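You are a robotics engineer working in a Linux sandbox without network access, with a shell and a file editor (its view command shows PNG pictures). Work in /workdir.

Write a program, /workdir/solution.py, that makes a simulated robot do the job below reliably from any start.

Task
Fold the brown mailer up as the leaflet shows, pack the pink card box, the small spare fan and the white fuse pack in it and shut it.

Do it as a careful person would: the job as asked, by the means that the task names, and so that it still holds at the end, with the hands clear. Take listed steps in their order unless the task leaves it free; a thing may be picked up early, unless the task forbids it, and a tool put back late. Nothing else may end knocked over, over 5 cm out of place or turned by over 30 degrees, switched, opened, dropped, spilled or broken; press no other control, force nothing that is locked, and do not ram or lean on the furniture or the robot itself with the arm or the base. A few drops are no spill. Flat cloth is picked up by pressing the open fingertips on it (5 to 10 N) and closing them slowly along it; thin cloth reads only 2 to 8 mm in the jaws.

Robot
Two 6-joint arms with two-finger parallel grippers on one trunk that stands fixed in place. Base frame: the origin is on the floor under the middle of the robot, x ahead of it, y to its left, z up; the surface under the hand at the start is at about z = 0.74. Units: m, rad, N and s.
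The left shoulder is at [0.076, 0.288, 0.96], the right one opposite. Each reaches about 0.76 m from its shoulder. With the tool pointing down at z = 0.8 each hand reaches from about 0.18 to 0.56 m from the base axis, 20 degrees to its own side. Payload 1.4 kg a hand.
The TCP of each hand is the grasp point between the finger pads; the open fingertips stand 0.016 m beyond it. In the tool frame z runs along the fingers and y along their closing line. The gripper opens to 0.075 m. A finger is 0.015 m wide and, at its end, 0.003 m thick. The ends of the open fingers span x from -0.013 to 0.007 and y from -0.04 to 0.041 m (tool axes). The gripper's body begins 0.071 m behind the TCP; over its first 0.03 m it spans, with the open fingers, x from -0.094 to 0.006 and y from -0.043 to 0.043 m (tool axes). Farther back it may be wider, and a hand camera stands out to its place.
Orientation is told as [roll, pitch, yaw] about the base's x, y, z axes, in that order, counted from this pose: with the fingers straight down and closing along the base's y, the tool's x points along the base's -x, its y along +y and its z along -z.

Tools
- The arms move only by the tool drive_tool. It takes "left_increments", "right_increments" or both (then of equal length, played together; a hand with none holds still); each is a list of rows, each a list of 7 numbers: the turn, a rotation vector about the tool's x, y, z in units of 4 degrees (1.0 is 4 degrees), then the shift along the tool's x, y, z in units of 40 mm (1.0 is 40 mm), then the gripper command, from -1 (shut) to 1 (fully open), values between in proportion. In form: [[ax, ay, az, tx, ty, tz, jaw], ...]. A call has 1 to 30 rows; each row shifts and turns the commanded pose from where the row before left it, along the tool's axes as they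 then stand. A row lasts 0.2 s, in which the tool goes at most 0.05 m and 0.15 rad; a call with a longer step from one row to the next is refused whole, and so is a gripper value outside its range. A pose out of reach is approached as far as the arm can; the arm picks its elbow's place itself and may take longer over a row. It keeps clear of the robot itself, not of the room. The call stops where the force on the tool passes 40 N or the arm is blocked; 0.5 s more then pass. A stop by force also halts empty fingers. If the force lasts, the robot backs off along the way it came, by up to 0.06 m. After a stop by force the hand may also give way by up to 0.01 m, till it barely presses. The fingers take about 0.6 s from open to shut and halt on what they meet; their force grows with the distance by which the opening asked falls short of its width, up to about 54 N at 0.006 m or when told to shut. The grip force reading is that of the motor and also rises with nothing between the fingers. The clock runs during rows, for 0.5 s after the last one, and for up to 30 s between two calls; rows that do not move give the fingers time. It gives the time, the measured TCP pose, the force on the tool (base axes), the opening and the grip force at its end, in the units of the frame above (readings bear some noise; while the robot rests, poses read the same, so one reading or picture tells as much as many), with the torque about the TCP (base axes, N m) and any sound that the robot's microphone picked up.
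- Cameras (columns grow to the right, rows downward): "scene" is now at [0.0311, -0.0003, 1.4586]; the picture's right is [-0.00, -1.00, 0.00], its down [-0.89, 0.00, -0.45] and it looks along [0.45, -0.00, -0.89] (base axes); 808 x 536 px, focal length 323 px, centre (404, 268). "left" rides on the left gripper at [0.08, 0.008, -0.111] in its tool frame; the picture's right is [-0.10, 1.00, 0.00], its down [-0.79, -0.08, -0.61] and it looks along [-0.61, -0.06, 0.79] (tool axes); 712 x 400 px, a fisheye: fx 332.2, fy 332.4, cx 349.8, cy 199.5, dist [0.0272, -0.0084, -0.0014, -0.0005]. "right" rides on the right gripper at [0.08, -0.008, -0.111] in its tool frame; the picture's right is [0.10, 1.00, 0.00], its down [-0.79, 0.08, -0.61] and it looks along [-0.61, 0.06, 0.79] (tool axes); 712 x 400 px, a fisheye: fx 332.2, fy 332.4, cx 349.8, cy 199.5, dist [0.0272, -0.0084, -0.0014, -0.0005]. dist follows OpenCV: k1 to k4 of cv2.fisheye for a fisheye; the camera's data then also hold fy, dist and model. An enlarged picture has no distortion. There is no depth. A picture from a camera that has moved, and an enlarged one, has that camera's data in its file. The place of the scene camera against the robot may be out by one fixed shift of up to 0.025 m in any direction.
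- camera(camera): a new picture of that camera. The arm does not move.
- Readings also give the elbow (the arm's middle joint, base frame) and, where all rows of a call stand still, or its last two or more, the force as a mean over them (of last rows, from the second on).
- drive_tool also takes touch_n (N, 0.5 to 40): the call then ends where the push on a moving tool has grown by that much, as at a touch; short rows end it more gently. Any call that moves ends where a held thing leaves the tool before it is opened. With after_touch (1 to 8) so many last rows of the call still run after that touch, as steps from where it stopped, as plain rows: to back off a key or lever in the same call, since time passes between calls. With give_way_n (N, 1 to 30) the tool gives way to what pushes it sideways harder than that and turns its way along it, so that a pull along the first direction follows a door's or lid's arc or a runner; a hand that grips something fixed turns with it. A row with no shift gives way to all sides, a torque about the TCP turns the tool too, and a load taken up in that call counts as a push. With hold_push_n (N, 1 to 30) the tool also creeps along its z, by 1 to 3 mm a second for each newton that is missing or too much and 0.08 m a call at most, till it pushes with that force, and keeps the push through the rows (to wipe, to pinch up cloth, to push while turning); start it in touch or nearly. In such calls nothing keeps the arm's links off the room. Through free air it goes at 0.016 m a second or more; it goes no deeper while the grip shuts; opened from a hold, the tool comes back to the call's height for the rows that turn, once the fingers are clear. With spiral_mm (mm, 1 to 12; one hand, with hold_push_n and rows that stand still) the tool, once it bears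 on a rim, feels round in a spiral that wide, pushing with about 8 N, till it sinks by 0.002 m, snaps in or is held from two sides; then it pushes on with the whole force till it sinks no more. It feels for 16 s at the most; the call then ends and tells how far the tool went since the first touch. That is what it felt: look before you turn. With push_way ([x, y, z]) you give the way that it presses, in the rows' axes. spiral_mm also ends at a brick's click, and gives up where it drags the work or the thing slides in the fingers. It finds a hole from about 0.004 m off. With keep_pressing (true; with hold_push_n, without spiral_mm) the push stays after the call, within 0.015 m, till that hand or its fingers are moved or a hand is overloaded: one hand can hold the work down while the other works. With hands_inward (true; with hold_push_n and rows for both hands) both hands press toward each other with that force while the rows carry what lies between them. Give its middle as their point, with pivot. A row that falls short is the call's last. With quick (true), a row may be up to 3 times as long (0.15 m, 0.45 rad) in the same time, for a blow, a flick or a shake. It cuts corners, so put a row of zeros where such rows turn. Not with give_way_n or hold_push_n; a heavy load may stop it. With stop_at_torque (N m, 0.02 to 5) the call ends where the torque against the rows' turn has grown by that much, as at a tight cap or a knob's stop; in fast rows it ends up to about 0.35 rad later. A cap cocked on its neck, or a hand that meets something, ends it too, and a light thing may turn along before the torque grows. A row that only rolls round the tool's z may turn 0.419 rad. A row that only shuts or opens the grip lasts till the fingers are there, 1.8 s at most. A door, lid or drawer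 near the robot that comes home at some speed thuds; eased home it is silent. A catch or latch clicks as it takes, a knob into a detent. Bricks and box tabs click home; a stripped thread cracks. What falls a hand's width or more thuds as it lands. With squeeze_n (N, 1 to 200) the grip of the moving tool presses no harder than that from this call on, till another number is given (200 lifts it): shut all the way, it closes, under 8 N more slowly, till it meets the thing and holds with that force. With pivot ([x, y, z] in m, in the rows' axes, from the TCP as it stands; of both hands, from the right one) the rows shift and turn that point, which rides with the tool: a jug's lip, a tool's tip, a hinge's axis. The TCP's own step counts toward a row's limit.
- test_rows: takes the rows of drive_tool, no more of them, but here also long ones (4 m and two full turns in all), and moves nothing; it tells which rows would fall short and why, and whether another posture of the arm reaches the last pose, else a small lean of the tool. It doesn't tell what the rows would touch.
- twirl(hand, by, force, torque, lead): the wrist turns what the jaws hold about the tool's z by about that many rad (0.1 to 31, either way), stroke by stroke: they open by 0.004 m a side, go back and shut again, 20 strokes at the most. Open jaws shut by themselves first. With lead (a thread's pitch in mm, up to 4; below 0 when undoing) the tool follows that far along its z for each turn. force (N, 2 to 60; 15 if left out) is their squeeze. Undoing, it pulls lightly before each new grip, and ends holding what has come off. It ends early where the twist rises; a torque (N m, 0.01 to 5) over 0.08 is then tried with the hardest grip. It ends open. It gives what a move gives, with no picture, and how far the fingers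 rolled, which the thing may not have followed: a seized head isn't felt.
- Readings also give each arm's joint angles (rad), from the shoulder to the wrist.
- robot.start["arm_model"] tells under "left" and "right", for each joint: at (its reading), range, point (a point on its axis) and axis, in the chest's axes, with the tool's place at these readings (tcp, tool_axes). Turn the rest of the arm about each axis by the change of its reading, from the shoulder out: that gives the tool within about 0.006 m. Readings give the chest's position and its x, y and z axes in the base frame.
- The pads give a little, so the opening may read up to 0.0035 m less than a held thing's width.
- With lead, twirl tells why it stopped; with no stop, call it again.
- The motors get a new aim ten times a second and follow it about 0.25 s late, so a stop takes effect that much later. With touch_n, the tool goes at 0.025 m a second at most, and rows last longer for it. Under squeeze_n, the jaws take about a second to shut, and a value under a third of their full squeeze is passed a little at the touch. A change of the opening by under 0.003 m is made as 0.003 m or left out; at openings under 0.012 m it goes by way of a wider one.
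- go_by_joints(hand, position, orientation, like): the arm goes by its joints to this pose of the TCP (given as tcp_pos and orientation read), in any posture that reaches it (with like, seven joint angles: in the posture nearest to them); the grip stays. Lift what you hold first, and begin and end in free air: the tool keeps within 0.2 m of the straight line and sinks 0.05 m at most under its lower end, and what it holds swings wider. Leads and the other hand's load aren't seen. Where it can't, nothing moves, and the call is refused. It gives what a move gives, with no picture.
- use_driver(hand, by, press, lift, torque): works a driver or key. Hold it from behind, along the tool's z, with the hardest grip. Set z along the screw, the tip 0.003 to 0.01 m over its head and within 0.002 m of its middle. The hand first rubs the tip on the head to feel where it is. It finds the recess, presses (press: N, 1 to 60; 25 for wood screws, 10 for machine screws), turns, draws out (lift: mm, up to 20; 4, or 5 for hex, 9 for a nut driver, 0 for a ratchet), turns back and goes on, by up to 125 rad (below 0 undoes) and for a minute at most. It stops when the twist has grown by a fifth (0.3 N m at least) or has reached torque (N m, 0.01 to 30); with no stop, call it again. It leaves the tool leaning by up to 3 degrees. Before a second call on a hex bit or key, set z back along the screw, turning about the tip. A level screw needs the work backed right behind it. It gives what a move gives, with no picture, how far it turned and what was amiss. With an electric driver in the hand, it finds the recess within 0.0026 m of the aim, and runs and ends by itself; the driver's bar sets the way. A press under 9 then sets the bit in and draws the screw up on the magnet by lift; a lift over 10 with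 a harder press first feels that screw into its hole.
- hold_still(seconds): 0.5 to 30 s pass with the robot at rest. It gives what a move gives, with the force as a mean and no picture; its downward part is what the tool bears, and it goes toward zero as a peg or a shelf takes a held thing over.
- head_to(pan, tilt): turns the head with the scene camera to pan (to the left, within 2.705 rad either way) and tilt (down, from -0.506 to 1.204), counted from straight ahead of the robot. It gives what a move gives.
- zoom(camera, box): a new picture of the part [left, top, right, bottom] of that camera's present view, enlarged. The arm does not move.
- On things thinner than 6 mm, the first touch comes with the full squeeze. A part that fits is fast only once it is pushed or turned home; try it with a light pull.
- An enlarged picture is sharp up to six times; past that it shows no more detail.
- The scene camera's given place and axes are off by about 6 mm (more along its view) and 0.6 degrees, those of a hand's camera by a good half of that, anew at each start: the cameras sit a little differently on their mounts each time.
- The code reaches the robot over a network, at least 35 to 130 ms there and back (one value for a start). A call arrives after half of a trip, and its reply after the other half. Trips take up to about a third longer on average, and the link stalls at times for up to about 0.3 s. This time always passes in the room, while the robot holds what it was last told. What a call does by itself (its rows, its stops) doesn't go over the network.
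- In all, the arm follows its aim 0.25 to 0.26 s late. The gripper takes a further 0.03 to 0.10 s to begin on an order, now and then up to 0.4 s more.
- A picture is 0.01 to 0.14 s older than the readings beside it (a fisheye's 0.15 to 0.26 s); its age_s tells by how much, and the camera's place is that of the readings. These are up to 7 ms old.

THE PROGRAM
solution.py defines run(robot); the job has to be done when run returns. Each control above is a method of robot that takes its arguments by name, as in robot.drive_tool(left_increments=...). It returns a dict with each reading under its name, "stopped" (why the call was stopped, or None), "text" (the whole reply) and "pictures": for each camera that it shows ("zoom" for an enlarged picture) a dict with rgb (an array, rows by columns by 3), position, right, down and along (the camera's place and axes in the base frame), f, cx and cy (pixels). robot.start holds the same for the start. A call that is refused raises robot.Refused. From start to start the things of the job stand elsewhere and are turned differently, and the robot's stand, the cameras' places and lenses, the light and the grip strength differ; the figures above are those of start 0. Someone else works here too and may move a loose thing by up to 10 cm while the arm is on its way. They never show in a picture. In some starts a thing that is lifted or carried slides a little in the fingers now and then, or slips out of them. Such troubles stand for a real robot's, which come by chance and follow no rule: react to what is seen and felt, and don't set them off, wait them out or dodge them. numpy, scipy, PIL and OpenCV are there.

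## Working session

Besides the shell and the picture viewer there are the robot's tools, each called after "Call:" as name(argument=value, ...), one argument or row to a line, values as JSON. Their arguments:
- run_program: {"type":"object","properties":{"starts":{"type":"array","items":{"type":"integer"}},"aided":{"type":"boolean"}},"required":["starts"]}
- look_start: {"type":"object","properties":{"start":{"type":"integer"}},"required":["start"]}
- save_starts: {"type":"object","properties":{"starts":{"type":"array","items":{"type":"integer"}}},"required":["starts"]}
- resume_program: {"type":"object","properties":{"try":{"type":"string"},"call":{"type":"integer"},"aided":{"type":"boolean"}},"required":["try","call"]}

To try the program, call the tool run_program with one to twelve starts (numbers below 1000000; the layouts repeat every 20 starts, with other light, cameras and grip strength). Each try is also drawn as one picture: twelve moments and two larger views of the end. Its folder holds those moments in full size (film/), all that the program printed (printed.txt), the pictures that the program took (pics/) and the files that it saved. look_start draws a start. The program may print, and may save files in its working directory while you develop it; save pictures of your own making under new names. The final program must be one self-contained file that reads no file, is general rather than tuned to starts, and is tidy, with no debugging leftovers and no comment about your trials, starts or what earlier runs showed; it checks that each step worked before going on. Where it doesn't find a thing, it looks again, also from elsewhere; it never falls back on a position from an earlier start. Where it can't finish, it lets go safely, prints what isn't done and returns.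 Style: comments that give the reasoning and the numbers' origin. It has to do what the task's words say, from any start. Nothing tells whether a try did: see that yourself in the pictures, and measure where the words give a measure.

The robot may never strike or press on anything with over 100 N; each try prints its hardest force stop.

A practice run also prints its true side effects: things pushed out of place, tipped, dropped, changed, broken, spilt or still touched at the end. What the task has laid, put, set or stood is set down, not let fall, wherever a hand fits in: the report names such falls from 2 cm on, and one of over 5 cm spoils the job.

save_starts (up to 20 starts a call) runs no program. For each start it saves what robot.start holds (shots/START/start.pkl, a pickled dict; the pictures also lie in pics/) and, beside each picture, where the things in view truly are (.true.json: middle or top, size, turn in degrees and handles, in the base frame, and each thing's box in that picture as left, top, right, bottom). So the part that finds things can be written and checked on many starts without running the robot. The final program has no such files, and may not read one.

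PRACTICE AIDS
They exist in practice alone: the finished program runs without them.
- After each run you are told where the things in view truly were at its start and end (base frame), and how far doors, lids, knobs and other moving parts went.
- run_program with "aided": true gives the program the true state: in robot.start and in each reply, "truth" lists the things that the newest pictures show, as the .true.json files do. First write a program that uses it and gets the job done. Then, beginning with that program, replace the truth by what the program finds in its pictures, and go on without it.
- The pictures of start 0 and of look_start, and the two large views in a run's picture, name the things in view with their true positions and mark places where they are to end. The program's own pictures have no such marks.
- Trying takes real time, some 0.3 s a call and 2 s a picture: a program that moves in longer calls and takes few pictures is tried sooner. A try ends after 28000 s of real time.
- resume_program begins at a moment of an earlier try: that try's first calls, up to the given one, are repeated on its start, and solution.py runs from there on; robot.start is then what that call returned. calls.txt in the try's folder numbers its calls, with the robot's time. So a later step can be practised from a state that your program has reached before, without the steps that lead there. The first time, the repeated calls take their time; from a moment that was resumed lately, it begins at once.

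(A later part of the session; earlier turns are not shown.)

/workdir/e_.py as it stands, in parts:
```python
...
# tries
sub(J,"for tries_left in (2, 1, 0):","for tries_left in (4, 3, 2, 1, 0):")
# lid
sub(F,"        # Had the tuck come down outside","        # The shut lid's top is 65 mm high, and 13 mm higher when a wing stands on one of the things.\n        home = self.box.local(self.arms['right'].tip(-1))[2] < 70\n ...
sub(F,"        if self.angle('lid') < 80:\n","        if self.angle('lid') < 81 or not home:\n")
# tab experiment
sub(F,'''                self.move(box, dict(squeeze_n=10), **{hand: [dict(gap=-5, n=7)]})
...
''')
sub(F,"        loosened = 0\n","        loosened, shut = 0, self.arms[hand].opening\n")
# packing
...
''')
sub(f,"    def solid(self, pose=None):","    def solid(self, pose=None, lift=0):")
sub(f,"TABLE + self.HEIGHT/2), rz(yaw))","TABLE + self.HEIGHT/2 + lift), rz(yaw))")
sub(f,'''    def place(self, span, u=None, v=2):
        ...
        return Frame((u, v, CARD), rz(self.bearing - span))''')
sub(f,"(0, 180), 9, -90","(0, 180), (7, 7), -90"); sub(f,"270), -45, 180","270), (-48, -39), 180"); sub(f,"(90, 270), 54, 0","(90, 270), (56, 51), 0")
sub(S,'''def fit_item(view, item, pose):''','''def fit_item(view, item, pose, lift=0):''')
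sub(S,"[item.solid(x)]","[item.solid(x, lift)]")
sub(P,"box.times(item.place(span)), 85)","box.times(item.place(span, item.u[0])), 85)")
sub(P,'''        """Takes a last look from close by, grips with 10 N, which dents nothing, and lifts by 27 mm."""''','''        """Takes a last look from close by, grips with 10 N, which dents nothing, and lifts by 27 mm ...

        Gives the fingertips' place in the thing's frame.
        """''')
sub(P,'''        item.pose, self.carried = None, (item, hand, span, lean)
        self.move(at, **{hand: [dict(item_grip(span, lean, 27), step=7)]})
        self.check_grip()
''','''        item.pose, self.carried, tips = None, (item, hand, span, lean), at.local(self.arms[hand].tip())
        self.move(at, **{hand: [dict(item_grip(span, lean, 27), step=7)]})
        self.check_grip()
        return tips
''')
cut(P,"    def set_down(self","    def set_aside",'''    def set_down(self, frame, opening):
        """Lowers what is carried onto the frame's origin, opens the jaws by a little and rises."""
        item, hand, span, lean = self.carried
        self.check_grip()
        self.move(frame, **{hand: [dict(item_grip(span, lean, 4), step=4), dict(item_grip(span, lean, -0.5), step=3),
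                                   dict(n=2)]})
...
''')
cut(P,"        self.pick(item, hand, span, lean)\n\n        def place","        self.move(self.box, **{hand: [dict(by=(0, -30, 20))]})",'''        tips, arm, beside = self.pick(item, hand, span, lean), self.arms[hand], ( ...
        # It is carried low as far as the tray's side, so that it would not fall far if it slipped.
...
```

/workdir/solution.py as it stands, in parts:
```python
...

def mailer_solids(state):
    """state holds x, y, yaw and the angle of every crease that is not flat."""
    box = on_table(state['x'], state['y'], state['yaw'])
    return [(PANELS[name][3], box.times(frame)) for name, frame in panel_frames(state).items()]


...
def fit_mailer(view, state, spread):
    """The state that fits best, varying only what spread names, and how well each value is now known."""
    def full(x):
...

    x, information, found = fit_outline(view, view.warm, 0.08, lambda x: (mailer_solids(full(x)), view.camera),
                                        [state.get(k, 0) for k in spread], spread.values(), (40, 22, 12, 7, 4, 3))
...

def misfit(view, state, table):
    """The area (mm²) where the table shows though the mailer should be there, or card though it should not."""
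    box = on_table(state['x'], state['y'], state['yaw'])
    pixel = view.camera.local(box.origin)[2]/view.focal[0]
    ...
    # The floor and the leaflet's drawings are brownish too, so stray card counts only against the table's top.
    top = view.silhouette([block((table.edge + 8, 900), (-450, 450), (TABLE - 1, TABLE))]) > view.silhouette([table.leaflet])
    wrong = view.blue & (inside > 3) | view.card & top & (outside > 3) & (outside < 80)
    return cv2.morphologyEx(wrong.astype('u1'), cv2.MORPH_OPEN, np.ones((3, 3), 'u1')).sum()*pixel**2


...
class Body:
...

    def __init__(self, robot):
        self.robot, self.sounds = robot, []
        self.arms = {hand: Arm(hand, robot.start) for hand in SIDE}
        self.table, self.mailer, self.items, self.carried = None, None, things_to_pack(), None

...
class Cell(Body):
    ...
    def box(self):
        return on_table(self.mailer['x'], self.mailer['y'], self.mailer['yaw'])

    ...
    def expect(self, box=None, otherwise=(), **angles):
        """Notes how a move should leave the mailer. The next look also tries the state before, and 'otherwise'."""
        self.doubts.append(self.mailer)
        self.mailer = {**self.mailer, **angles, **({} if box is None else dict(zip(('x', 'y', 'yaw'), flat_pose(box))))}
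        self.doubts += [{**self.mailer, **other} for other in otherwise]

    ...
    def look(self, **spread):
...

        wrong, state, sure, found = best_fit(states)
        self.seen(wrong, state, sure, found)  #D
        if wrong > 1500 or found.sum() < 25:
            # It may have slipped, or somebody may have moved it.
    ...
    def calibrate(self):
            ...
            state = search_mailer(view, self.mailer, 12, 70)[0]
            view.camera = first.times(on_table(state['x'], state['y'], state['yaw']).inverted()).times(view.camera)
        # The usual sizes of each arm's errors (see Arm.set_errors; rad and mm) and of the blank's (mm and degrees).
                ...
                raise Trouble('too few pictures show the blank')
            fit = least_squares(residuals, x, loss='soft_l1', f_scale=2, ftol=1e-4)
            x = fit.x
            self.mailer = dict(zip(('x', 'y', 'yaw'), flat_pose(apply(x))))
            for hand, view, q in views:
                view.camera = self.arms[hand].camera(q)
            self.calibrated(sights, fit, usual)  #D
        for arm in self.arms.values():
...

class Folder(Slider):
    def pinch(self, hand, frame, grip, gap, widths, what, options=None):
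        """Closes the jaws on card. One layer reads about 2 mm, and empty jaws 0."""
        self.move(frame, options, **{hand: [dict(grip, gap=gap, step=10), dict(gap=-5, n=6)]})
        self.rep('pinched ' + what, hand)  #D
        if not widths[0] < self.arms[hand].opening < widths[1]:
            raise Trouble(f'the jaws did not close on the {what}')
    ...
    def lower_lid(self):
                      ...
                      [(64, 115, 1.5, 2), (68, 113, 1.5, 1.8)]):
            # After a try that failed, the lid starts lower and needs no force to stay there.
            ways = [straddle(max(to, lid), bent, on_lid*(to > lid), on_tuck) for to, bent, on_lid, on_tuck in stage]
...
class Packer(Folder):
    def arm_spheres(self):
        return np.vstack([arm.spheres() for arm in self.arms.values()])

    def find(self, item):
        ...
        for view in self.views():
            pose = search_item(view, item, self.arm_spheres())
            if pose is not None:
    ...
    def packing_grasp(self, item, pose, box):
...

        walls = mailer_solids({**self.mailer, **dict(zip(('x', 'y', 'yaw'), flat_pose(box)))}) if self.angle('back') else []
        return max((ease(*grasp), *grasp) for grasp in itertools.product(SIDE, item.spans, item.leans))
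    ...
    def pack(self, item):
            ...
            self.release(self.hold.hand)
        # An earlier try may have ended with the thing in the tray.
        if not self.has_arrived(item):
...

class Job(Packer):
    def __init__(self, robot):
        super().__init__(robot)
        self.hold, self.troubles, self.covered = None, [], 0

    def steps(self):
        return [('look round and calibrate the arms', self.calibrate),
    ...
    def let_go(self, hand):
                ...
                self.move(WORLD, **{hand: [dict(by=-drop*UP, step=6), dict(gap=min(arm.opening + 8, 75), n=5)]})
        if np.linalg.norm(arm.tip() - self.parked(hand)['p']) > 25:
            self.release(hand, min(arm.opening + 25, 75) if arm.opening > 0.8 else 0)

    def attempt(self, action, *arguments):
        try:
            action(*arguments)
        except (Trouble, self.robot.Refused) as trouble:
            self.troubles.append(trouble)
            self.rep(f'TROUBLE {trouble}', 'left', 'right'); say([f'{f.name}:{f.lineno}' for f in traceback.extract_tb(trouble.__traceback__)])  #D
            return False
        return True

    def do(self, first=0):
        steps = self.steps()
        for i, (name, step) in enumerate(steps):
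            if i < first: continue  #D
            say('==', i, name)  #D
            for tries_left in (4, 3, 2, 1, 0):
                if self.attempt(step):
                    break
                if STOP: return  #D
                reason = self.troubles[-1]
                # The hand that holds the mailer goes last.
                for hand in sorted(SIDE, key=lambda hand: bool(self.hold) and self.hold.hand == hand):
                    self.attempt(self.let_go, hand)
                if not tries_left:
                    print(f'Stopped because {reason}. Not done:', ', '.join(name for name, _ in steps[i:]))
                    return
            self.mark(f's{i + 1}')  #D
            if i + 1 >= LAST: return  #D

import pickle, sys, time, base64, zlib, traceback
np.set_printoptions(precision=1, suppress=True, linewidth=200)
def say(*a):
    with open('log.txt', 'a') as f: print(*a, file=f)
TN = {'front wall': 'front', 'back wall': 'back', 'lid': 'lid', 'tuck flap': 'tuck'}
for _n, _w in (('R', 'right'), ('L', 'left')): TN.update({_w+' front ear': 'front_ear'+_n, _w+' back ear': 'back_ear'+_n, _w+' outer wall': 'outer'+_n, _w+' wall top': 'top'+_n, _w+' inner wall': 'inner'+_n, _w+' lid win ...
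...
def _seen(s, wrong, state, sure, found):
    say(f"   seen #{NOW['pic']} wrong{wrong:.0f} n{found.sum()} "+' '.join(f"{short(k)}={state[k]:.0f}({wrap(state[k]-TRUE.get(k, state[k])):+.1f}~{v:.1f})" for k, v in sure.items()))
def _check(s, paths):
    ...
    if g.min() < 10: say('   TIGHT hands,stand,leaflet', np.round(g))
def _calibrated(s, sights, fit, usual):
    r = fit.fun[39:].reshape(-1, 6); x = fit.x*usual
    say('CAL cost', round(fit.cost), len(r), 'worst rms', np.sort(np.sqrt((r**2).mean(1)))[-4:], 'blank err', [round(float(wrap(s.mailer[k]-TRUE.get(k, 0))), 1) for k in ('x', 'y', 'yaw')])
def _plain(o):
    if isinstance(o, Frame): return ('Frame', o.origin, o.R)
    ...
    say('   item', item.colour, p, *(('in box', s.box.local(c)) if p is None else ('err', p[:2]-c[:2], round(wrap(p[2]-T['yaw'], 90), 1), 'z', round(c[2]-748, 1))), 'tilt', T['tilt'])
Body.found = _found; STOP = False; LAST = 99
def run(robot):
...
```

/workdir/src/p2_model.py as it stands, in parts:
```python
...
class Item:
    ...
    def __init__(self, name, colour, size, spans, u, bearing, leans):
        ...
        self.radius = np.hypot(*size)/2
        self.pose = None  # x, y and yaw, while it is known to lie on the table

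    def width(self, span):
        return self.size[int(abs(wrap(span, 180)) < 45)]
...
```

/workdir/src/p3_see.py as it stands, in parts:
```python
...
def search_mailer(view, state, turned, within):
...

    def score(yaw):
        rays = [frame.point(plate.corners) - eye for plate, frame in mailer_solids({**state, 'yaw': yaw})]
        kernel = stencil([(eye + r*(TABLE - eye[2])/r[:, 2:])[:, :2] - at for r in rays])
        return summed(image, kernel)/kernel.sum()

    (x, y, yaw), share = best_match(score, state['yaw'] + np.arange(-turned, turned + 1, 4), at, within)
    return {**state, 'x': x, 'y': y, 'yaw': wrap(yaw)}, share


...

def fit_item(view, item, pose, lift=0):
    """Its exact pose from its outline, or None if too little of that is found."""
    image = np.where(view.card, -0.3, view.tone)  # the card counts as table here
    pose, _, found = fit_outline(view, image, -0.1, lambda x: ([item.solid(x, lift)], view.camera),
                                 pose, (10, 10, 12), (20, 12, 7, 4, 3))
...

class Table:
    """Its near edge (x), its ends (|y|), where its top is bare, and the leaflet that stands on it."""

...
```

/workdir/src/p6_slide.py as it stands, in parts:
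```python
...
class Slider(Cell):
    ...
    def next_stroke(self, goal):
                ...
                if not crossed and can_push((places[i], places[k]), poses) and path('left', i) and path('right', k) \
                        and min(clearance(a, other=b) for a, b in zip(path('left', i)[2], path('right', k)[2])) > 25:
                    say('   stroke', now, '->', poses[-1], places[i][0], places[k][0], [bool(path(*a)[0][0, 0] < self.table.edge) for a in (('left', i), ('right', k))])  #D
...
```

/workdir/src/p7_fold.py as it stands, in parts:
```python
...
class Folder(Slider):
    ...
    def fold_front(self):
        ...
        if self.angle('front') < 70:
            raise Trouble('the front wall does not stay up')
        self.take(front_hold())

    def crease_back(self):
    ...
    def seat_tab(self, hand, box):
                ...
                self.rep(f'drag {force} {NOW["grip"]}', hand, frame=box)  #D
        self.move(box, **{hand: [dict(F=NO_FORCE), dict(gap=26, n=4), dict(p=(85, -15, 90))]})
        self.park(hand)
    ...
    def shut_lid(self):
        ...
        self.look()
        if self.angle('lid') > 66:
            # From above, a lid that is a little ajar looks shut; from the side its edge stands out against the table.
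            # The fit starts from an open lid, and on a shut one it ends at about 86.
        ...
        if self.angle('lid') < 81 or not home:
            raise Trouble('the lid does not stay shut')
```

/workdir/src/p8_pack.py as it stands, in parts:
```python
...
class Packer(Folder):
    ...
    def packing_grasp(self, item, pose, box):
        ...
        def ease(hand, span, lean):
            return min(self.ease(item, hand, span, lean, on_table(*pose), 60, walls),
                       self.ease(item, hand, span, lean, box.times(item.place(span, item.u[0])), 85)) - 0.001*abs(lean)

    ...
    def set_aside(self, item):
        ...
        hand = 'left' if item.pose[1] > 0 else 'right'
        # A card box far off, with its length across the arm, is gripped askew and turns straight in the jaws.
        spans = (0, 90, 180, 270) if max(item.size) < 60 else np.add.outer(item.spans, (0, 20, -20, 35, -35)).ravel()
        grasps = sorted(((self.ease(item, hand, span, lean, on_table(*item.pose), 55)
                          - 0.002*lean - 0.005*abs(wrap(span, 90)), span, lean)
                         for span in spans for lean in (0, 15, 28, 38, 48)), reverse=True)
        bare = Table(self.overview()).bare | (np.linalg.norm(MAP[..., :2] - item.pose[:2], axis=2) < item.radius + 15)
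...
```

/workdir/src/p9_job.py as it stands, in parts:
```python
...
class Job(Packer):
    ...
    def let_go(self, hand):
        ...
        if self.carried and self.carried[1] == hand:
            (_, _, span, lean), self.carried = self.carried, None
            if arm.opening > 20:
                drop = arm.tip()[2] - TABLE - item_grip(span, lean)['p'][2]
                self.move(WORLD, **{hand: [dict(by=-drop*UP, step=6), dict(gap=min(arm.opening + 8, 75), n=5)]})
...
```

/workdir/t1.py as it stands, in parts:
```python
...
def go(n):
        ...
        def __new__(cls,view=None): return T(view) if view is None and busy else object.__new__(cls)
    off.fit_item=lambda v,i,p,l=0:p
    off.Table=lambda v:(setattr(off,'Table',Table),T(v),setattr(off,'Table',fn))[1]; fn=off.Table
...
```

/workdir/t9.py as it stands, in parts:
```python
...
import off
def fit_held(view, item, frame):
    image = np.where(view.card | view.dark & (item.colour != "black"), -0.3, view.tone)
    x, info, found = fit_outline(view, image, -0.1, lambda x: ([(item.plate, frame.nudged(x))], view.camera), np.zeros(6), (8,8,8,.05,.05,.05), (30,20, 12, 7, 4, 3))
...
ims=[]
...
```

```bash
cd /workdir && python3 - <<'P'
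from ed import *
# tab
cut(F,"        loosened, shut = 0,","        self.move(box, **{hand: [dict(F=NO_FORCE), dict(gap=26","""        shut = self.arms[hand].opening
        # The outer finger slides only in a light grip, and a grip eases only when the jaws let go for a moment.
        # Asking for 0.6 mm less than the walls' thickness then gives about 11 N.
        self.move(box, **{hand: [dict(gap=14, n=4)]})
        self.move(box, **{hand: [dict(gap=shut - 0.6, n=5)]})
        self.rep(f'light {NOW["grip"]}', hand, frame=box)  #D
        # Under a steady push the pads creep along the card. At about 30 N the arm would count as blocked.
        for force, rows in ((12, 5), (16, 3), (20, 3), (21, 15), (22, 15), (23, 25)):
            if not self.clicked():
                self.move(box, **{hand: [dict(F=-force*UP, n=rows)]})
                self.rep(f'drag {force} {NOW["grip"]}', hand, frame=box)  #D
""")
# lid check
cut(F,"        if self.angle('lid') > 66:\n            # From above","            raise Trouble('the lid does not stay shut')","""        if self.angle('lid') < 81 or not home:
""")
# search
sub(S,"""    def score(yaw):
        rays = [frame.point(plate.corners) - eye for plate, frame in mailer_solids({**state, 'yaw': yaw})]
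        kernel = stencil([(eye + r*(TABLE - eye[2])/r[:, 2:])[:, :2] - at for r in rays])
        return summed(image, kernel)/kernel.sum()

    (x, y, yaw), share = best_match(score, state['yaw'] + np.arange(-turned, turned + 1, 4), at, within)
    return {**state, 'x': x, 'y': y, 'yaw': wrap(yaw)}, share
""","""    def shadow(yaw):
        rays = [frame.point(plate.corners) - eye for plate, frame in mailer_solids({**state, 'yaw': yaw})]
        return stencil([(eye + r*(TABLE - eye[2])/r[:, 2:])[:, :2] - at for r in rays])

    yaws = state['yaw'] + np.arange(-turned, turned + 1, 4)
    (x, y, yaw), area = best_match(lambda yaw: summed(image, shadow(yaw)), yaws, at, within)
    return {**state, 'x': x, 'y': y, 'yaw': wrap(yaw)}, area/shadow(yaw).sum()
""")
sub(S,"""def fit_item(view, item, pose, lift=0):""","def fit_item(view, item, pose):")
sub(S,"item.solid(x, lift)","item.solid(x)")
sub(S,"""class Table:
""",'''def fit_held(view, item, frame):
    """The exact frame of a thing in the jaws, or None. Beside a light thing, the dark fingers count as table."""
    image = np.where(view.card | view.dark & (item.colour != 'black'), -0.3, view.tone)
    x, _, found = fit_outline(view, image, -0.1, lambda x: ([(item.plate, frame.nudged(x))], view.camera),
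                              np.zeros(6), np.repeat((8, 0.05), 3), (30, 20, 12, 7, 4, 3))
    return frame.nudged(x) if found.sum() > 20 else None


class Table:
''')
sub(M,"""    def solid(self, pose=None, lift=0):""","    def solid(self, pose=None):")
sub(M,"TABLE + self.HEIGHT/2 + lift)","TABLE + self.HEIGHT/2)")
sub(M,"(56, 51)","(56, 49)")
sub(M,"""        self.pose = None  # x, y and yaw, while it is known to lie on the table
""","""        self.pose = None  # x, y and yaw, while it is known to lie on the table
        self.regrips = 0
""")
sub(P,'''        """Takes a last look from close by, grips with 10 N, which dents nothing, and lifts by 27 mm.

        Gives the fingertips' place in the thing's frame.
        """
''','''        """Takes a last look from close by, grips with 10 N, which dents nothing, and lifts by 27 mm."""
''')
sub(P,"""        item.pose, self.carried, tips = None, (item, hand, span, lean), at.local(self.arms[hand].tip())
""","""        item.pose, self.carried = None, (item, hand, span, lean)
""")
sub(P,"""        self.check_grip()
        return tips

    def check_grip(self):
        item, hand, span, _ = self.carried
        self.rep('grip ' + item.colour, hand)  #D
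        if not -5 < self.arms[hand].opening - item.width(span) < 3:
            raise Trouble(f'the {item.name} is not in the jaws')
""","""        self.check_grip()

    def in_the_jaws(self):
        item, hand, span, _ = self.carried
        self.rep('grip ' + item.colour, hand)  #D
        return -5 < self.arms[hand].opening - item.width(span) < 3

    def check_grip(self):
        if not self.in_the_jaws():
            raise Trouble(f'the {self.carried[0].name} is not in the jaws')
""")
sub(P,"""        # A card box far off, with its length across the arm, is gripped askew and turns straight in the jaws.
        spans = (0, 90, 180, 270) if max(item.size) < 60 else np.add.outer(item.spans, (0, 20, -20, 35, -35)).ravel()
""","""        # A thing far off may have to be gripped askew; it turns straight as the jaws, 14 mm wide, close on it.
        spans = [span + askew for span in (0, 90, 180, 270) for askew in (0, 20, -20, 35, -35)
                 if item.width(span) + 14*sind(abs(askew)) < 66*cosd(askew)]
""")
sub(P,"for lean in (0, 15, 28, 38, 48)), reverse=True)","for lean in (0, 15, 28, 38, 48, 51)), reverse=True)")
sub(P,"item.u[0])), 85))","item.u[0])), 92))")
cut(P,"        tips, arm, beside = self.pick","        self.move(self.box, **{hand: [dict(by=(0, -30, 20))]})","""        arm, beside = self.arms[hand], (-SIDE[hand]*165, -30)
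        self.pick(item, hand, span, lean)
        # It is carried low as far as the tray's side, so that it would not fall far if it slipped.
        side = self.box.times(item.place(span, *beside))
        self.travel(hand, side, item_grip(span, lean, 27))
        self.check_grip()
        held = fit_held(self.hand_view(hand)[0], item, Frame(arm.tip() + 6*UP, side.R))
        say('   in hand', held and (held.local(arm.tip()), round(arm.tip()[2] - edge_points([(item.plate, held)])[:, 2].min(), 1)))  #D
        # It should hang 3 to 6 mm below the tips. From 10 mm on it is barely held, and is set down to be taken anew.
        if item.regrips < 3 and (not held or arm.tip()[2] - edge_points([(item.plate, held)])[:, 2].min() > 10):
            item.regrips += 1
            raise Trouble(f'the {item.name} has slid in the jaws')
        # The jaws centre it only one way; the other way it may be gripped off its middle.
        along = rz(span)[:, 0]
        off_middle = Frame(along*(held.local(arm.tip()) @ along if held else 0), np.eye(3))
        self.confirm()

        def over(height, *at):
            return dict(item_grip(span, lean, height), frame=self.box.times(item.place(span, *at)).times(off_middle))

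        # At 86 it clears the walls (65) even if it slides again.
        ways = [over(86, *beside), over(86, item.u[0], -10), over(74, item.u[0])]
        self.move(WORLD, **{hand: [*[dict(way, step=12) for way in ways], dict(over(5, item.u[0]), step=7)]})
        if arm.tip()[2] > TABLE + 35:
            self.move(WORLD, **{hand: [dict(way, step=10) for way in (*ways[::-1], over(27, *beside))]})
            raise Trouble(f'the {item.name} has caught on a wall')
        self.set_down(over(0, item.u[1])['frame'], 6)
""")
sub(J,"""            (_, _, span, lean), self.carried = self.carried, None
            if arm.opening > 20:
""","""            self.wait(1)  # jaws that have lost a thing take a moment to shut
            still_held, (_, _, span, lean), self.carried = self.in_the_jaws(), self.carried, None
            if still_held:
""")
sub(J,"for tries_left in (4, 3, 2, 1, 0):","for tries_left in reversed(range(7)):")
P
sed -i "s/def fit_mailer(v,st,sp).*/def fit_held(v,i,f): return f/" off.py
cat > t11.py <<'P'
from t8 import *
d='runs/085_start29'; j=from_mark(d[5:],'s7'); j.mailer.update(x=464,y=-19,yaw=-90)
pic=load(d+'/pics/412_scene.png'); view=View(pic,told_camera(pic).nudged(j.scene_error)); st=j.mailer
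for _ in range(2): st,sh=search_mailer(view,st,60,220); print(st['x'],st['y'],st['yaw'],sh)
# arm-arm clearance of the refused stroke
j=from_mark('085_start17','s2'); j.mailer.update(x=471.7,y=.6,yaw=-180)
fingers,poses=j.next_stroke(vec(383.5,0,-87))
for k in range(len(poses)+1):
    S=[j.arms[h].spheres((t[k]-16*R[:,2],R,0)) for h,(t,R,_) in fingers.items()]
    D=np.linalg.norm(S[0][:,None,:3]-S[1][:,:3],axis=2)-S[0][:,3:]-S[1][:,3]; i=np.unravel_index(D.argmin(),D.shape)
    print(k,round(D.min()),len(S[0])-i[0],len(S[0])-i[1])
P
python3 t11.py; cat t2.py
```

```text
480.0 63.0 -90.0 0.8971651483888662
477.0 54.0 -94.0 0.9209786148828204
   stroke [ 471.7    0.6 -180. ] -> [ 411.3  -10.6 -120. ] [ -60 -115] [-133.2   53.3] [False, False]
0 105 15 24
1 89 15 24
2 94 15 13
3 86 15 15
4 76 15 15
5 69 15 15
6 66 15 15
7 64 14 13
8 41 27 15
from off import *
import off
off.say=lambda *a:LOG.append(a)
seed=int(sys.argv[1]); rng=np.random.default_rng(seed)
class Noisy(Dry):
    def stroke(s,paths,poses):
        Dry.stroke(s,paths,poses); a,b=poses[0],poses[-1]; spin=b[2]-a[2]; d=centroid(b)-centroid(a); n=np.hypot(np.linalg.norm(d),2.3*spin)
        e=min(1,n/100); s.expect(on_table(*blank_pose(centroid(a)+d*rng.uniform(.92,1)+rng.normal(0,2+3*e,2)+(4*e,0),a[2]+spin*rng.uniform(.85,1)+rng.normal(0,.7+e)))); return []
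class Done(Exception): pass
def stop(*a): raise Done
for n in (map(int,sys.argv[2].split(',')) if ',' in sys.argv[2] else range(int(sys.argv[2]))):
    LOG=[]; c=Noisy(n%20)
    if len(sys.argv)>4: c.__dict__.update({k:v for k,v in from_mark(f"084_start{n}","s2").__dict__.items() if k!="random"}); c.random=np.random.default_rng(seed)
    if n>=20:
        r0=np.random.default_rng(n); e=r0.choice([250,300,350,400]); c.table=fake_table(e,leaflet=r0.uniform(390,460)); yaw=r0.uniform(-180,180); p=blank_pose((e+r0.uniform(150,200)-(e-250)*.2,r0.uniform(-150,120)),yaw); c.mailer=dict(zip(('x','y','yaw'),p))
    for it,p in zip(c.items*(len(sys.argv)<5),((410,-350,0),(410,350,0),(410,-455,90))):
        it.pose=vec(*p)
        while clearance(np.array([[*it.pose[:2],TABLE,45]]),mailer_solids(c.mailer))<0: it.pose[1]*=1.05
    t=time.time(); p0=flat_pose(c.box); e=c.table.edge; c.confirm=stop
    try: c.fold_front()
    except Done: r='ok'
    except Trouble as x: r=str(x)
    print(n,e,p0,r,sum('stroke' in a[0] for a in LOG),round(time.time()-t),[a[1:] for a in LOG if 'CLOSE' in a[0]],flat_pose(c.box) if r!='ok' else '',flush=True)
    if len(sys.argv)>3 or r!='ok':
        for a in LOG:
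            if 'stroke' in a[0] or 'window' in a[0]: print(*a)
```

```bash
cd /workdir && sed -i "s/path('right', k)\[2\])) > 25:/path('right', k)[2])) > 50:/" src/p6_slide.py && grep -c '> 50:' src/p6_slide.py && (timeout 560 python3 t2.py 1 1,5,12,15,17,18,2,20,21,22,23,24,25,26,27 > o1.txt 2>&1 &  timeout 560 python3 t2.py 2 1,5,12,15,17,0,3,4,6,7,8,9,10,11,13,14,16,19 > o2.txt 2>&1; wait); cat o1.txt o2.txt
```

```text
1
1 350 [552.1 -87.7  70.4] ok 5 30 [] 
5 300 [531.3   4.2  63.1] ok 4 26 [] 
12 300 [ 495.  -156.1   31.2] ok 4 31 [] 
15 350 [503.3 -23.1 105.2] ok 5 35 [] 
17 300 [ 467.     0.3 -179.9] ok 3 16 [] 
18 350 [443.4 -79.1 -79.5] ok 1 2 [] 
2 400 [ 495.9 -114.3 -109.4] ok 1 2 [] 
20 400 [ 504.6    3.8 -136.2] ok 2 5 [] 
21 300 [502.6   5.3  75.5] ok 4 20 [] 
22 400 [ 521.    25.  -148.1] ok 2 5 [] 
23 250 [ 362.3   67.8 -133.7] ok 1 3 [] 
24 300 [492.5 -51.2  26.9] ok 3 16 [] 
25 350 [ 439.7 -137.  -102. ] ok 1 2 [] 
26 400 [ 530.9  124.2 -155.7] ok 2 5 [] 
27 250 [ 374.8  144.9 -136.4] ok 1 3 [] 
1 350 [552.1 -87.7  70.4] ok 5 35 [] 
5 300 [531.3   4.2  63.1] ok 3 7 [] 
12 300 [ 495.  -156.1   31.2] ok 4 29 [] 
15 350 [503.3 -23.1 105.2] ok 7 91 [] 
17 300 [ 467.     0.3 -179.9] ok 4 26 [] 
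0 250 [323.4 -16.2 -93.7] ok 1 2 [] 
3 250 [ 373.9   47.8 -145.4] ok 1 3 [] 
4 300 [ 485.6  -53.8 -121. ] ok 1 3 [] 
6 350 [ 467.  -124.9 -107. ] ok 1 2 [] 
7 300 [471.1 -17.  -84.2] ok 1 2 [] 
8 250 [384.2 -36.6 -80.6] ok 1 2 [] 
9 300 [ 414.5 -111.   -77.2] ok 1 3 [] 
10 250 [425.1 -63.3 -75. ] ok 1 2 [] 
11 250 [ 396.7  -75.9 -105.6] ok 1 2 [] 
13 350 [462.  120.5 -54.2] ok 1 3 [] 
14 300 [473.4  36.  -70.6] ok 1 3 [] 
16 350 [ 477.    15.1 -111.6] ok 1 2 [] 
19 300 [425.   44.9 -93.7] ok 1 2 [] 
```

```bash
cd /workdir && sed -i "s/path('right', k)\[2\])) > 50:/path('right', k)[2])) > 42:/" src/p6_slide.py && cat > t12.py <<'P'
from off import *
import off
off.fit_item=lambda v,i,p:p
LOG=[]; off.say=lambda *a:LOG.append(a)
rng=np.random.default_rng(int(sys.argv[1]))
def trial(n,k,pose):
    c=from_mark(f'085_start{n}','s7'); c.hold=None; c.mailer.update(x=465,y=-20,yaw=-90)
    for h in SIDE: a=c.arms[h]; a.goal=(c.parked(h)['p']+16*UP,DOWN); a.q=a.solve(*a.goal); a.measured=a.sent=forward(h,a.q-a.joint_error(a.q)); a.gap=75; a.push=NO_FORCE
    for it in c.items[:k]: it.pose=None
    it=c.items[k]; it.pose=vec(*pose); tab=c.table
    solids=mailer_solids(c.mailer)+[i.solid() for i in c.items if i.pose is not None and i is not it]+[tab.leaflet]
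    if clearance(np.array([[*pose[:2],TABLE+8,it.radius+8]]),solids)<0 or pose[0]<tab.edge+40 or abs(pose[1])>tab.ends['left' if pose[1]>0 else 'right']-40: return
    def T(view):
        t=Table.__new__(Table); t.bare=tab.bare.copy()
        for p,f in mailer_solids(c.mailer)+[i.solid() for i in c.items if i.pose is not None]:
            t.bare[p.distance(f,(MAP+1.4*UP).reshape(-1,3)).reshape(MAP.shape[:2])<0]=0
        return t
    off.Table=T; LOG.clear(); t=time.time()
    try: c.put_in(it); r='ok'
    except Trouble as e: r='TROUBLE '+str(e)
    off.Table=Table
    print(n,it.colour,vec(*pose),round(np.hypot(pose[0]-60,abs(pose[1])-300)),r,[a[4:] for a in LOG if 'aside' in a[0]],[a[1:] for a in LOG if 'CLOSE' in a[0]] or '',round(time.time()-t),c.show()[:44],flush=True)
if sys.argv[1]=='0': trial(1,2,(713.6,-343.3,137.4))
for _ in range(int(sys.argv[2])):
    n=rng.choice([1,12,15,17,18,19,22,24,25,26,29,31]); k=rng.integers(3); c=from_mark(f'085_start{n}','s7'); p=c.items[k].pose.copy(); a=rng.uniform(0,360); p+=vec(cosd(a),sind(a),0)*rng.uniform(50,100)+(0,0,rng.uniform(-30,30)); trial(n,k,p)
P
(timeout 500 python3 t12.py 0 45 > o1.txt 2>&1 & timeout 500 python3 t12.py 1 45 > o2.txt 2>&1; wait); cat o1.txt o2.txt | grep -c ' ok '; cat o1.txt o2.txt | grep -v ' ok \[\]  '| sed 's/np.float64//g;s/array//g'
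```

```text
73
1 white [ 713.6 -343.3  137.4] 655 ok [(([ 408., -354.,  180.]), 20, 51)]  3 qr:14@ stand:32@grip white walls:48@ hands:4
19 black [584.1 351.   14. ] 527 ok [(([408., 354.,   0.]), 180, 28)]  2 ql:11@grip black walls:27@ stand:55@grip bla
18 pink [ 599.1 -401.    93.8] 548 ok [(([ 516., -354.,  180.]), 20, 51)]  3 qr:28@grip pink walls:29@ stand:57@ hands:36
26 pink [ 677.9 -330.9   76.3] 619 ok [(([ 408., -414.,    0.]), 145, 51)]  3 qr:18@ stand:27@grip pink walls:34@ hands:31
17 white [ 537.  -486.9  104.9] 512 ok [] [('right', 11, 25, 2)] 2 qr:10@ walls:11@ stand:60@grip white hands:4
26 pink [ 688.6 -488.4   89.9] 656 ok [(([ 408., -414.,  180.]), 35, 51)]  2 qr:5@ stand:27@grip pink walls:34@ hands:315
1 white [ 627.2 -291.5  169.9] 567 ok [(([ 408., -354.,  180.]), 0, 48)]  2 qr:21@grip white stand:32@grip white walls:4
15 white [ 456.4 -521.8  -91.7] 454 ok [(([ 408., -354.,    0.]), 180, 28)]  2 walls:20@ qr:24@grip white stand:54@grip whi
12 black [373.6 431.2 -19.3] 340 ok [(([408., 354., -90.]), 270, 38)]  2 ql:11@grip black walls:23@ stand:44@grip bla
```

```bash
cd /workdir && python3 - <<'P'
from ed import *
sub(P,"(0, 15, 28, 38, 48, 51)","(0, 15, 28, 38, 48)")
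sub(S,'''"""The state that fits best, varying only what spread names, and how well each value is now known."""''','''"""The state that fits best, varying only what spread names, and how many points of the outline agree."""''')
cut(S,"    x, information, found = fit_outline(view, view.warm, 0.08, lambda x: (mailer_solids(full(x))","\n\ndef misfit","""    x, _, found = fit_outline(view, view.warm, 0.08, lambda x: (mailer_solids(full(x)), view.camera),
                              [state.get(k, 0) for k in spread], spread.values(), (40, 22, 12, 7, 4, 3))
    return full(x), found.sum()
""")
s=open(C).read().replace("wrong, state, sure, found = best_fit","wrong, state, found = best_fit").replace("self.seen(wrong, state, sure, found)","self.seen(wrong, state, spread, found)").replace("or found.sum() < 25","or found < 25"); open(C,'w').write(s)
sub(D,"n{found.sum()}","n{found}"); sub(D,":+.1f}~{v:.1f})",":+.1f})")
sub(S,"""    top = view.silhouette([block((table.edge + 8, 900), (-450, 450), (TABLE - 1, TABLE))]) > view.silhouette([table.leaflet])
    wrong = view.blue & (inside > 3) | view.card & top & (outside > 3) & (outside < 80)
""","""    top = view.silhouette([block((table.edge + 8, 900), (-450, 450), (TABLE - 1, TABLE))])
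    stray = view.card & (top > view.silhouette([table.leaflet])) & (outside > 3) & (outside < 80)
    wrong = view.blue & (inside > 3) | stray
""")
sub(C,"""        self.doubts.append(self.mailer)
        self.mailer = {**self.mailer, **angles, **({} if box is None else dict(zip(('x', 'y', 'yaw'), flat_pose(box))))}
""","""        self.doubts.append(self.mailer)
        self.mailer = {**self.mailer, **angles, **(placed(box) if box else {})}
""")
sub(C,"self.mailer = dict(zip(('x', 'y', 'yaw'), flat_pose(apply(x))))","self.mailer = placed(apply(x))")
sub(P,"walls = mailer_solids({**self.mailer, **dict(zip(('x', 'y', 'yaw'), flat_pose(box)))}) if self.angle('back') else []","walls = mailer_solids({**self.mailer, **placed(box)}) if self.angle('back') else []")
sub(M,'''def mailer_solids(state):
    """state holds x, y, yaw and the angle of every crease that is not flat."""
    box = on_table(state['x'], state['y'], state['yaw'])
    return [(PANELS[name][3], box.times(frame)) for name, frame in panel_frames(state).items()]
''','''def placed(box):
    """The state of the flat blank at a frame. A state holds x, y, yaw and the angle of each crease that is bent."""
    return dict(zip(('x', 'y', 'yaw'), flat_pose(box)))


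def box_of(state):
    return on_table(state['x'], state['y'], state['yaw'])


def mailer_solids(state):
    box = box_of(state)
    return [(PANELS[name][3], box.times(frame)) for name, frame in panel_frames(state).items()]
''')
sub(S,"""    box = on_table(state['x'], state['y'], state['yaw'])
    pixel = view.camera.local(box.origin)[2]/view.focal[0]""","""    pixel = view.camera.local(box_of(state).origin)[2]/view.focal[0]""")
sub(C,"return on_table(self.mailer['x'], self.mailer['y'], self.mailer['yaw'])","return box_of(self.mailer)")
sub(C,"first.times(on_table(state['x'], state['y'], state['yaw']).inverted())","first.times(box_of(state).inverted())")
sub(C,"""            fit = least_squares(residuals, x, loss='soft_l1', f_scale=2, ftol=1e-4)
            x = fit.x
""","""            x = least_squares(residuals, x, loss='soft_l1', f_scale=2, ftol=1e-4).x
""")
sub(C,"self.calibrated(sights, fit, usual)","self.calibrated(residuals(x))")
cut(D,"def _calibrated","def _plain","""def _calibrated(s, fun):
    r = fun[39:].reshape(-1, 6)
    say('CAL', len(r), 'worst rms', np.sort(np.sqrt((r**2).mean(1)))[-4:], 'blank err', [round(float(wrap(s.mailer[k]-TRUE.get(k, 0))), 1) for k in ('x', 'y', 'yaw')])
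""")
sub(F,"""class Folder(Slider):
""","""class Folder(Slider):
    def __init__(self, robot):
        super().__init__(robot)
        self.hold = None

""")
sub(F,"# After a try that failed, the lid starts lower and needs no force to stay there.","# A lid that is already lower than that needs no force to stay there.")
sub(P,"""    def arm_spheres(self):
        return np.vstack([arm.spheres() for arm in self.arms.values()])
""","""    def __init__(self, robot):
        super().__init__(robot)
        self.covered = 0  # see contents
""")
sub(P,"self.arm_spheres())","np.vstack([arm.spheres() for arm in self.arms.values()]))")
sub(P,"# An earlier try may have ended with the thing in the tray.","# If this step was broken off before, the thing may be in the tray already.")
cut(J,"    def __init__(self, robot):","    def steps","")
cut(J,"    def attempt(self",None,'''    def attempt(self, action, *arguments):
        """Gives what went wrong, or None."""
        try:
            action(*arguments)
        except (Trouble, self.robot.Refused) as trouble:
            self.rep(f'TROUBLE {trouble}', 'left', 'right'); say([f'{f.name}:{f.lineno}' for f in traceback.extract_tb(trouble.__traceback__)])  #D
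            return trouble
        return None

    def do(self):
        """Each step begins with a look and goes on from what it sees, so a step that fails is simply begun again."""
        steps = self.steps()
        for i, (_, step) in enumerate(steps):
            if i < FIRST: continue  #D
            say('==', i, _)  #D
            for _ in range(self.ATTEMPTS):
                trouble = self.attempt(step)
                if trouble is None:
                    break
                if STOP: return  #D
                # The hand that holds the mailer goes last.
                for hand in sorted(SIDE, key=lambda hand: bool(self.hold) and self.hold.hand == hand):
                    self.attempt(self.let_go, hand)
            else:
                print(f'Stopped ({trouble}). Not done:', ', '.join(name for name, _ in steps[i:]))
                return
            self.mark(f's{i + 1}')  #D
            if i + 1 >= LAST: return  #D


def run(robot):
    Job(robot).do()
''')
sub(J,"class Job(Packer):\n","class Job(Packer):\n    ATTEMPTS = 7\n\n")
sub(J,"        if np.linalg.norm(arm.tip()","        if self.table and np.linalg.norm(arm.tip()")
sub(D,"STOP = False;","FIRST = 0; STOP = False;")
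P
cat > build.py <<'P'
import glob,re,sys
parts=[''.join(l for l in open(f) if not l.rstrip().endswith('#D')).strip('\n') for f in sorted(glob.glob('src/p[1-9]*.py'))]
s='\n\n\n'.join(parts)+'\n'
open(sys.argv[1] if len(sys.argv)>1 else 'solution.py','w').write(s)
print(len(s.split('\n')),'lines; long:',[(i+1,len(l)) for i,l in enumerate(s.split('\n')) if len(l)>120])
print('dev words:',re.findall(r'\bsay\(|\.rep\(|\.mark\(|\.seen\(|\.check\(|\.found\(|\.calibrated\(|NOW|truth|#D',s))
P
python3 build.py final_.py; python3 -m pyflakes final_.py 2>&1 | head; awk 'length>120{print NR": "$0}' final_.py
```

```text
2056 lines; long: []
dev words: []
python3.13: No module named pyflakes
```

```bash
cd /workdir && python3 - <<'P'
from ed import *
sub(F,"""            raise Trouble('the front wall does not stay up')
        self.take(front_hold())
""","""            raise Trouble('the front wall does not stay up')
""")
P
sed -i 's/off.fit_item=lambda v,i,p,l=0:p/off.fit_item=lambda v,i,p:p/' t1.py t6.py
(timeout 500 python3 t1.py 7 2>&1 | grep -v ' lag' | tail -22) ; sh mk.sh; rm -rf old/src_086; cp -r src old/src_086
```

```text
   held [ 369.9  -14.9 -106. ]
7 crease the back wall 1 65 qr:26@carried walls:27@base up ql:28@front stand:56@front
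   held [ 394.9   20.  -131. ]
7 fold the back wall 1 83 ql:18@carried qr:19@carried walls:22@carried stand:56@sweep 153 f1.0
   held [ 464.9   40.  -100. ]
7 fold the right side 3 159 qr:19@carried ql:21@held hands:24@roll 160 walls:25@carried
   held [459.9 -60.  -81. ]
7 fold the left side 4 181 ql:20@carried qr:28@light 0 hands:31@roll 160 stand:31@back_earL top
   held [464.9 -20.  -90. ]
   in hand (array([ 0.,  0., -6.]), np.float64(2.0))
7 pack the pink card box 1 61 qr:27@carried walls:27@carried stand:56@carried hands:329@grip pink
   in hand (array([ 0.,  0., -6.]), np.float64(2.0))
7 pack the small spare fan 2 49 ql:13@grip black walls:23@grip pink stand:57@grip pink hands:351@grip black
   in hand (array([ 0.,  0., -6.]), np.float64(2.0))
7 pack the white fuse pack 2 47 qr:25@grip white walls:27@grip black stand:58@grip black hands:357@grip white
   held [ 454.9   10.  -108. ]
7 fold the right wing 1 66 walls:26@carried qr:27@sweep 156 f1.5 ql:27@grip white hands:41@sweep 140 f1.5
   held [454.9 -10.  -72. ]
7 fold the left wing 2 76 ql:26@sweep 156 f1.5 walls:27@sweep 156 f1.5 qr:28@sweep 156 f1.5 hands:41@sweep 140 f1.5
   held [ 461.9   -0.1 -136. ]
7 bend the tuck 2 76 qr:18@tuck 124 stand:25@tuck 124 walls:27@carried hands:163@lid preset
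7 shut the lid 1 52 qr:26@lid preset walls:27@pressed stand:58@pressed hands:226@lid [ 60 116] [-0. -0.  0.]
```

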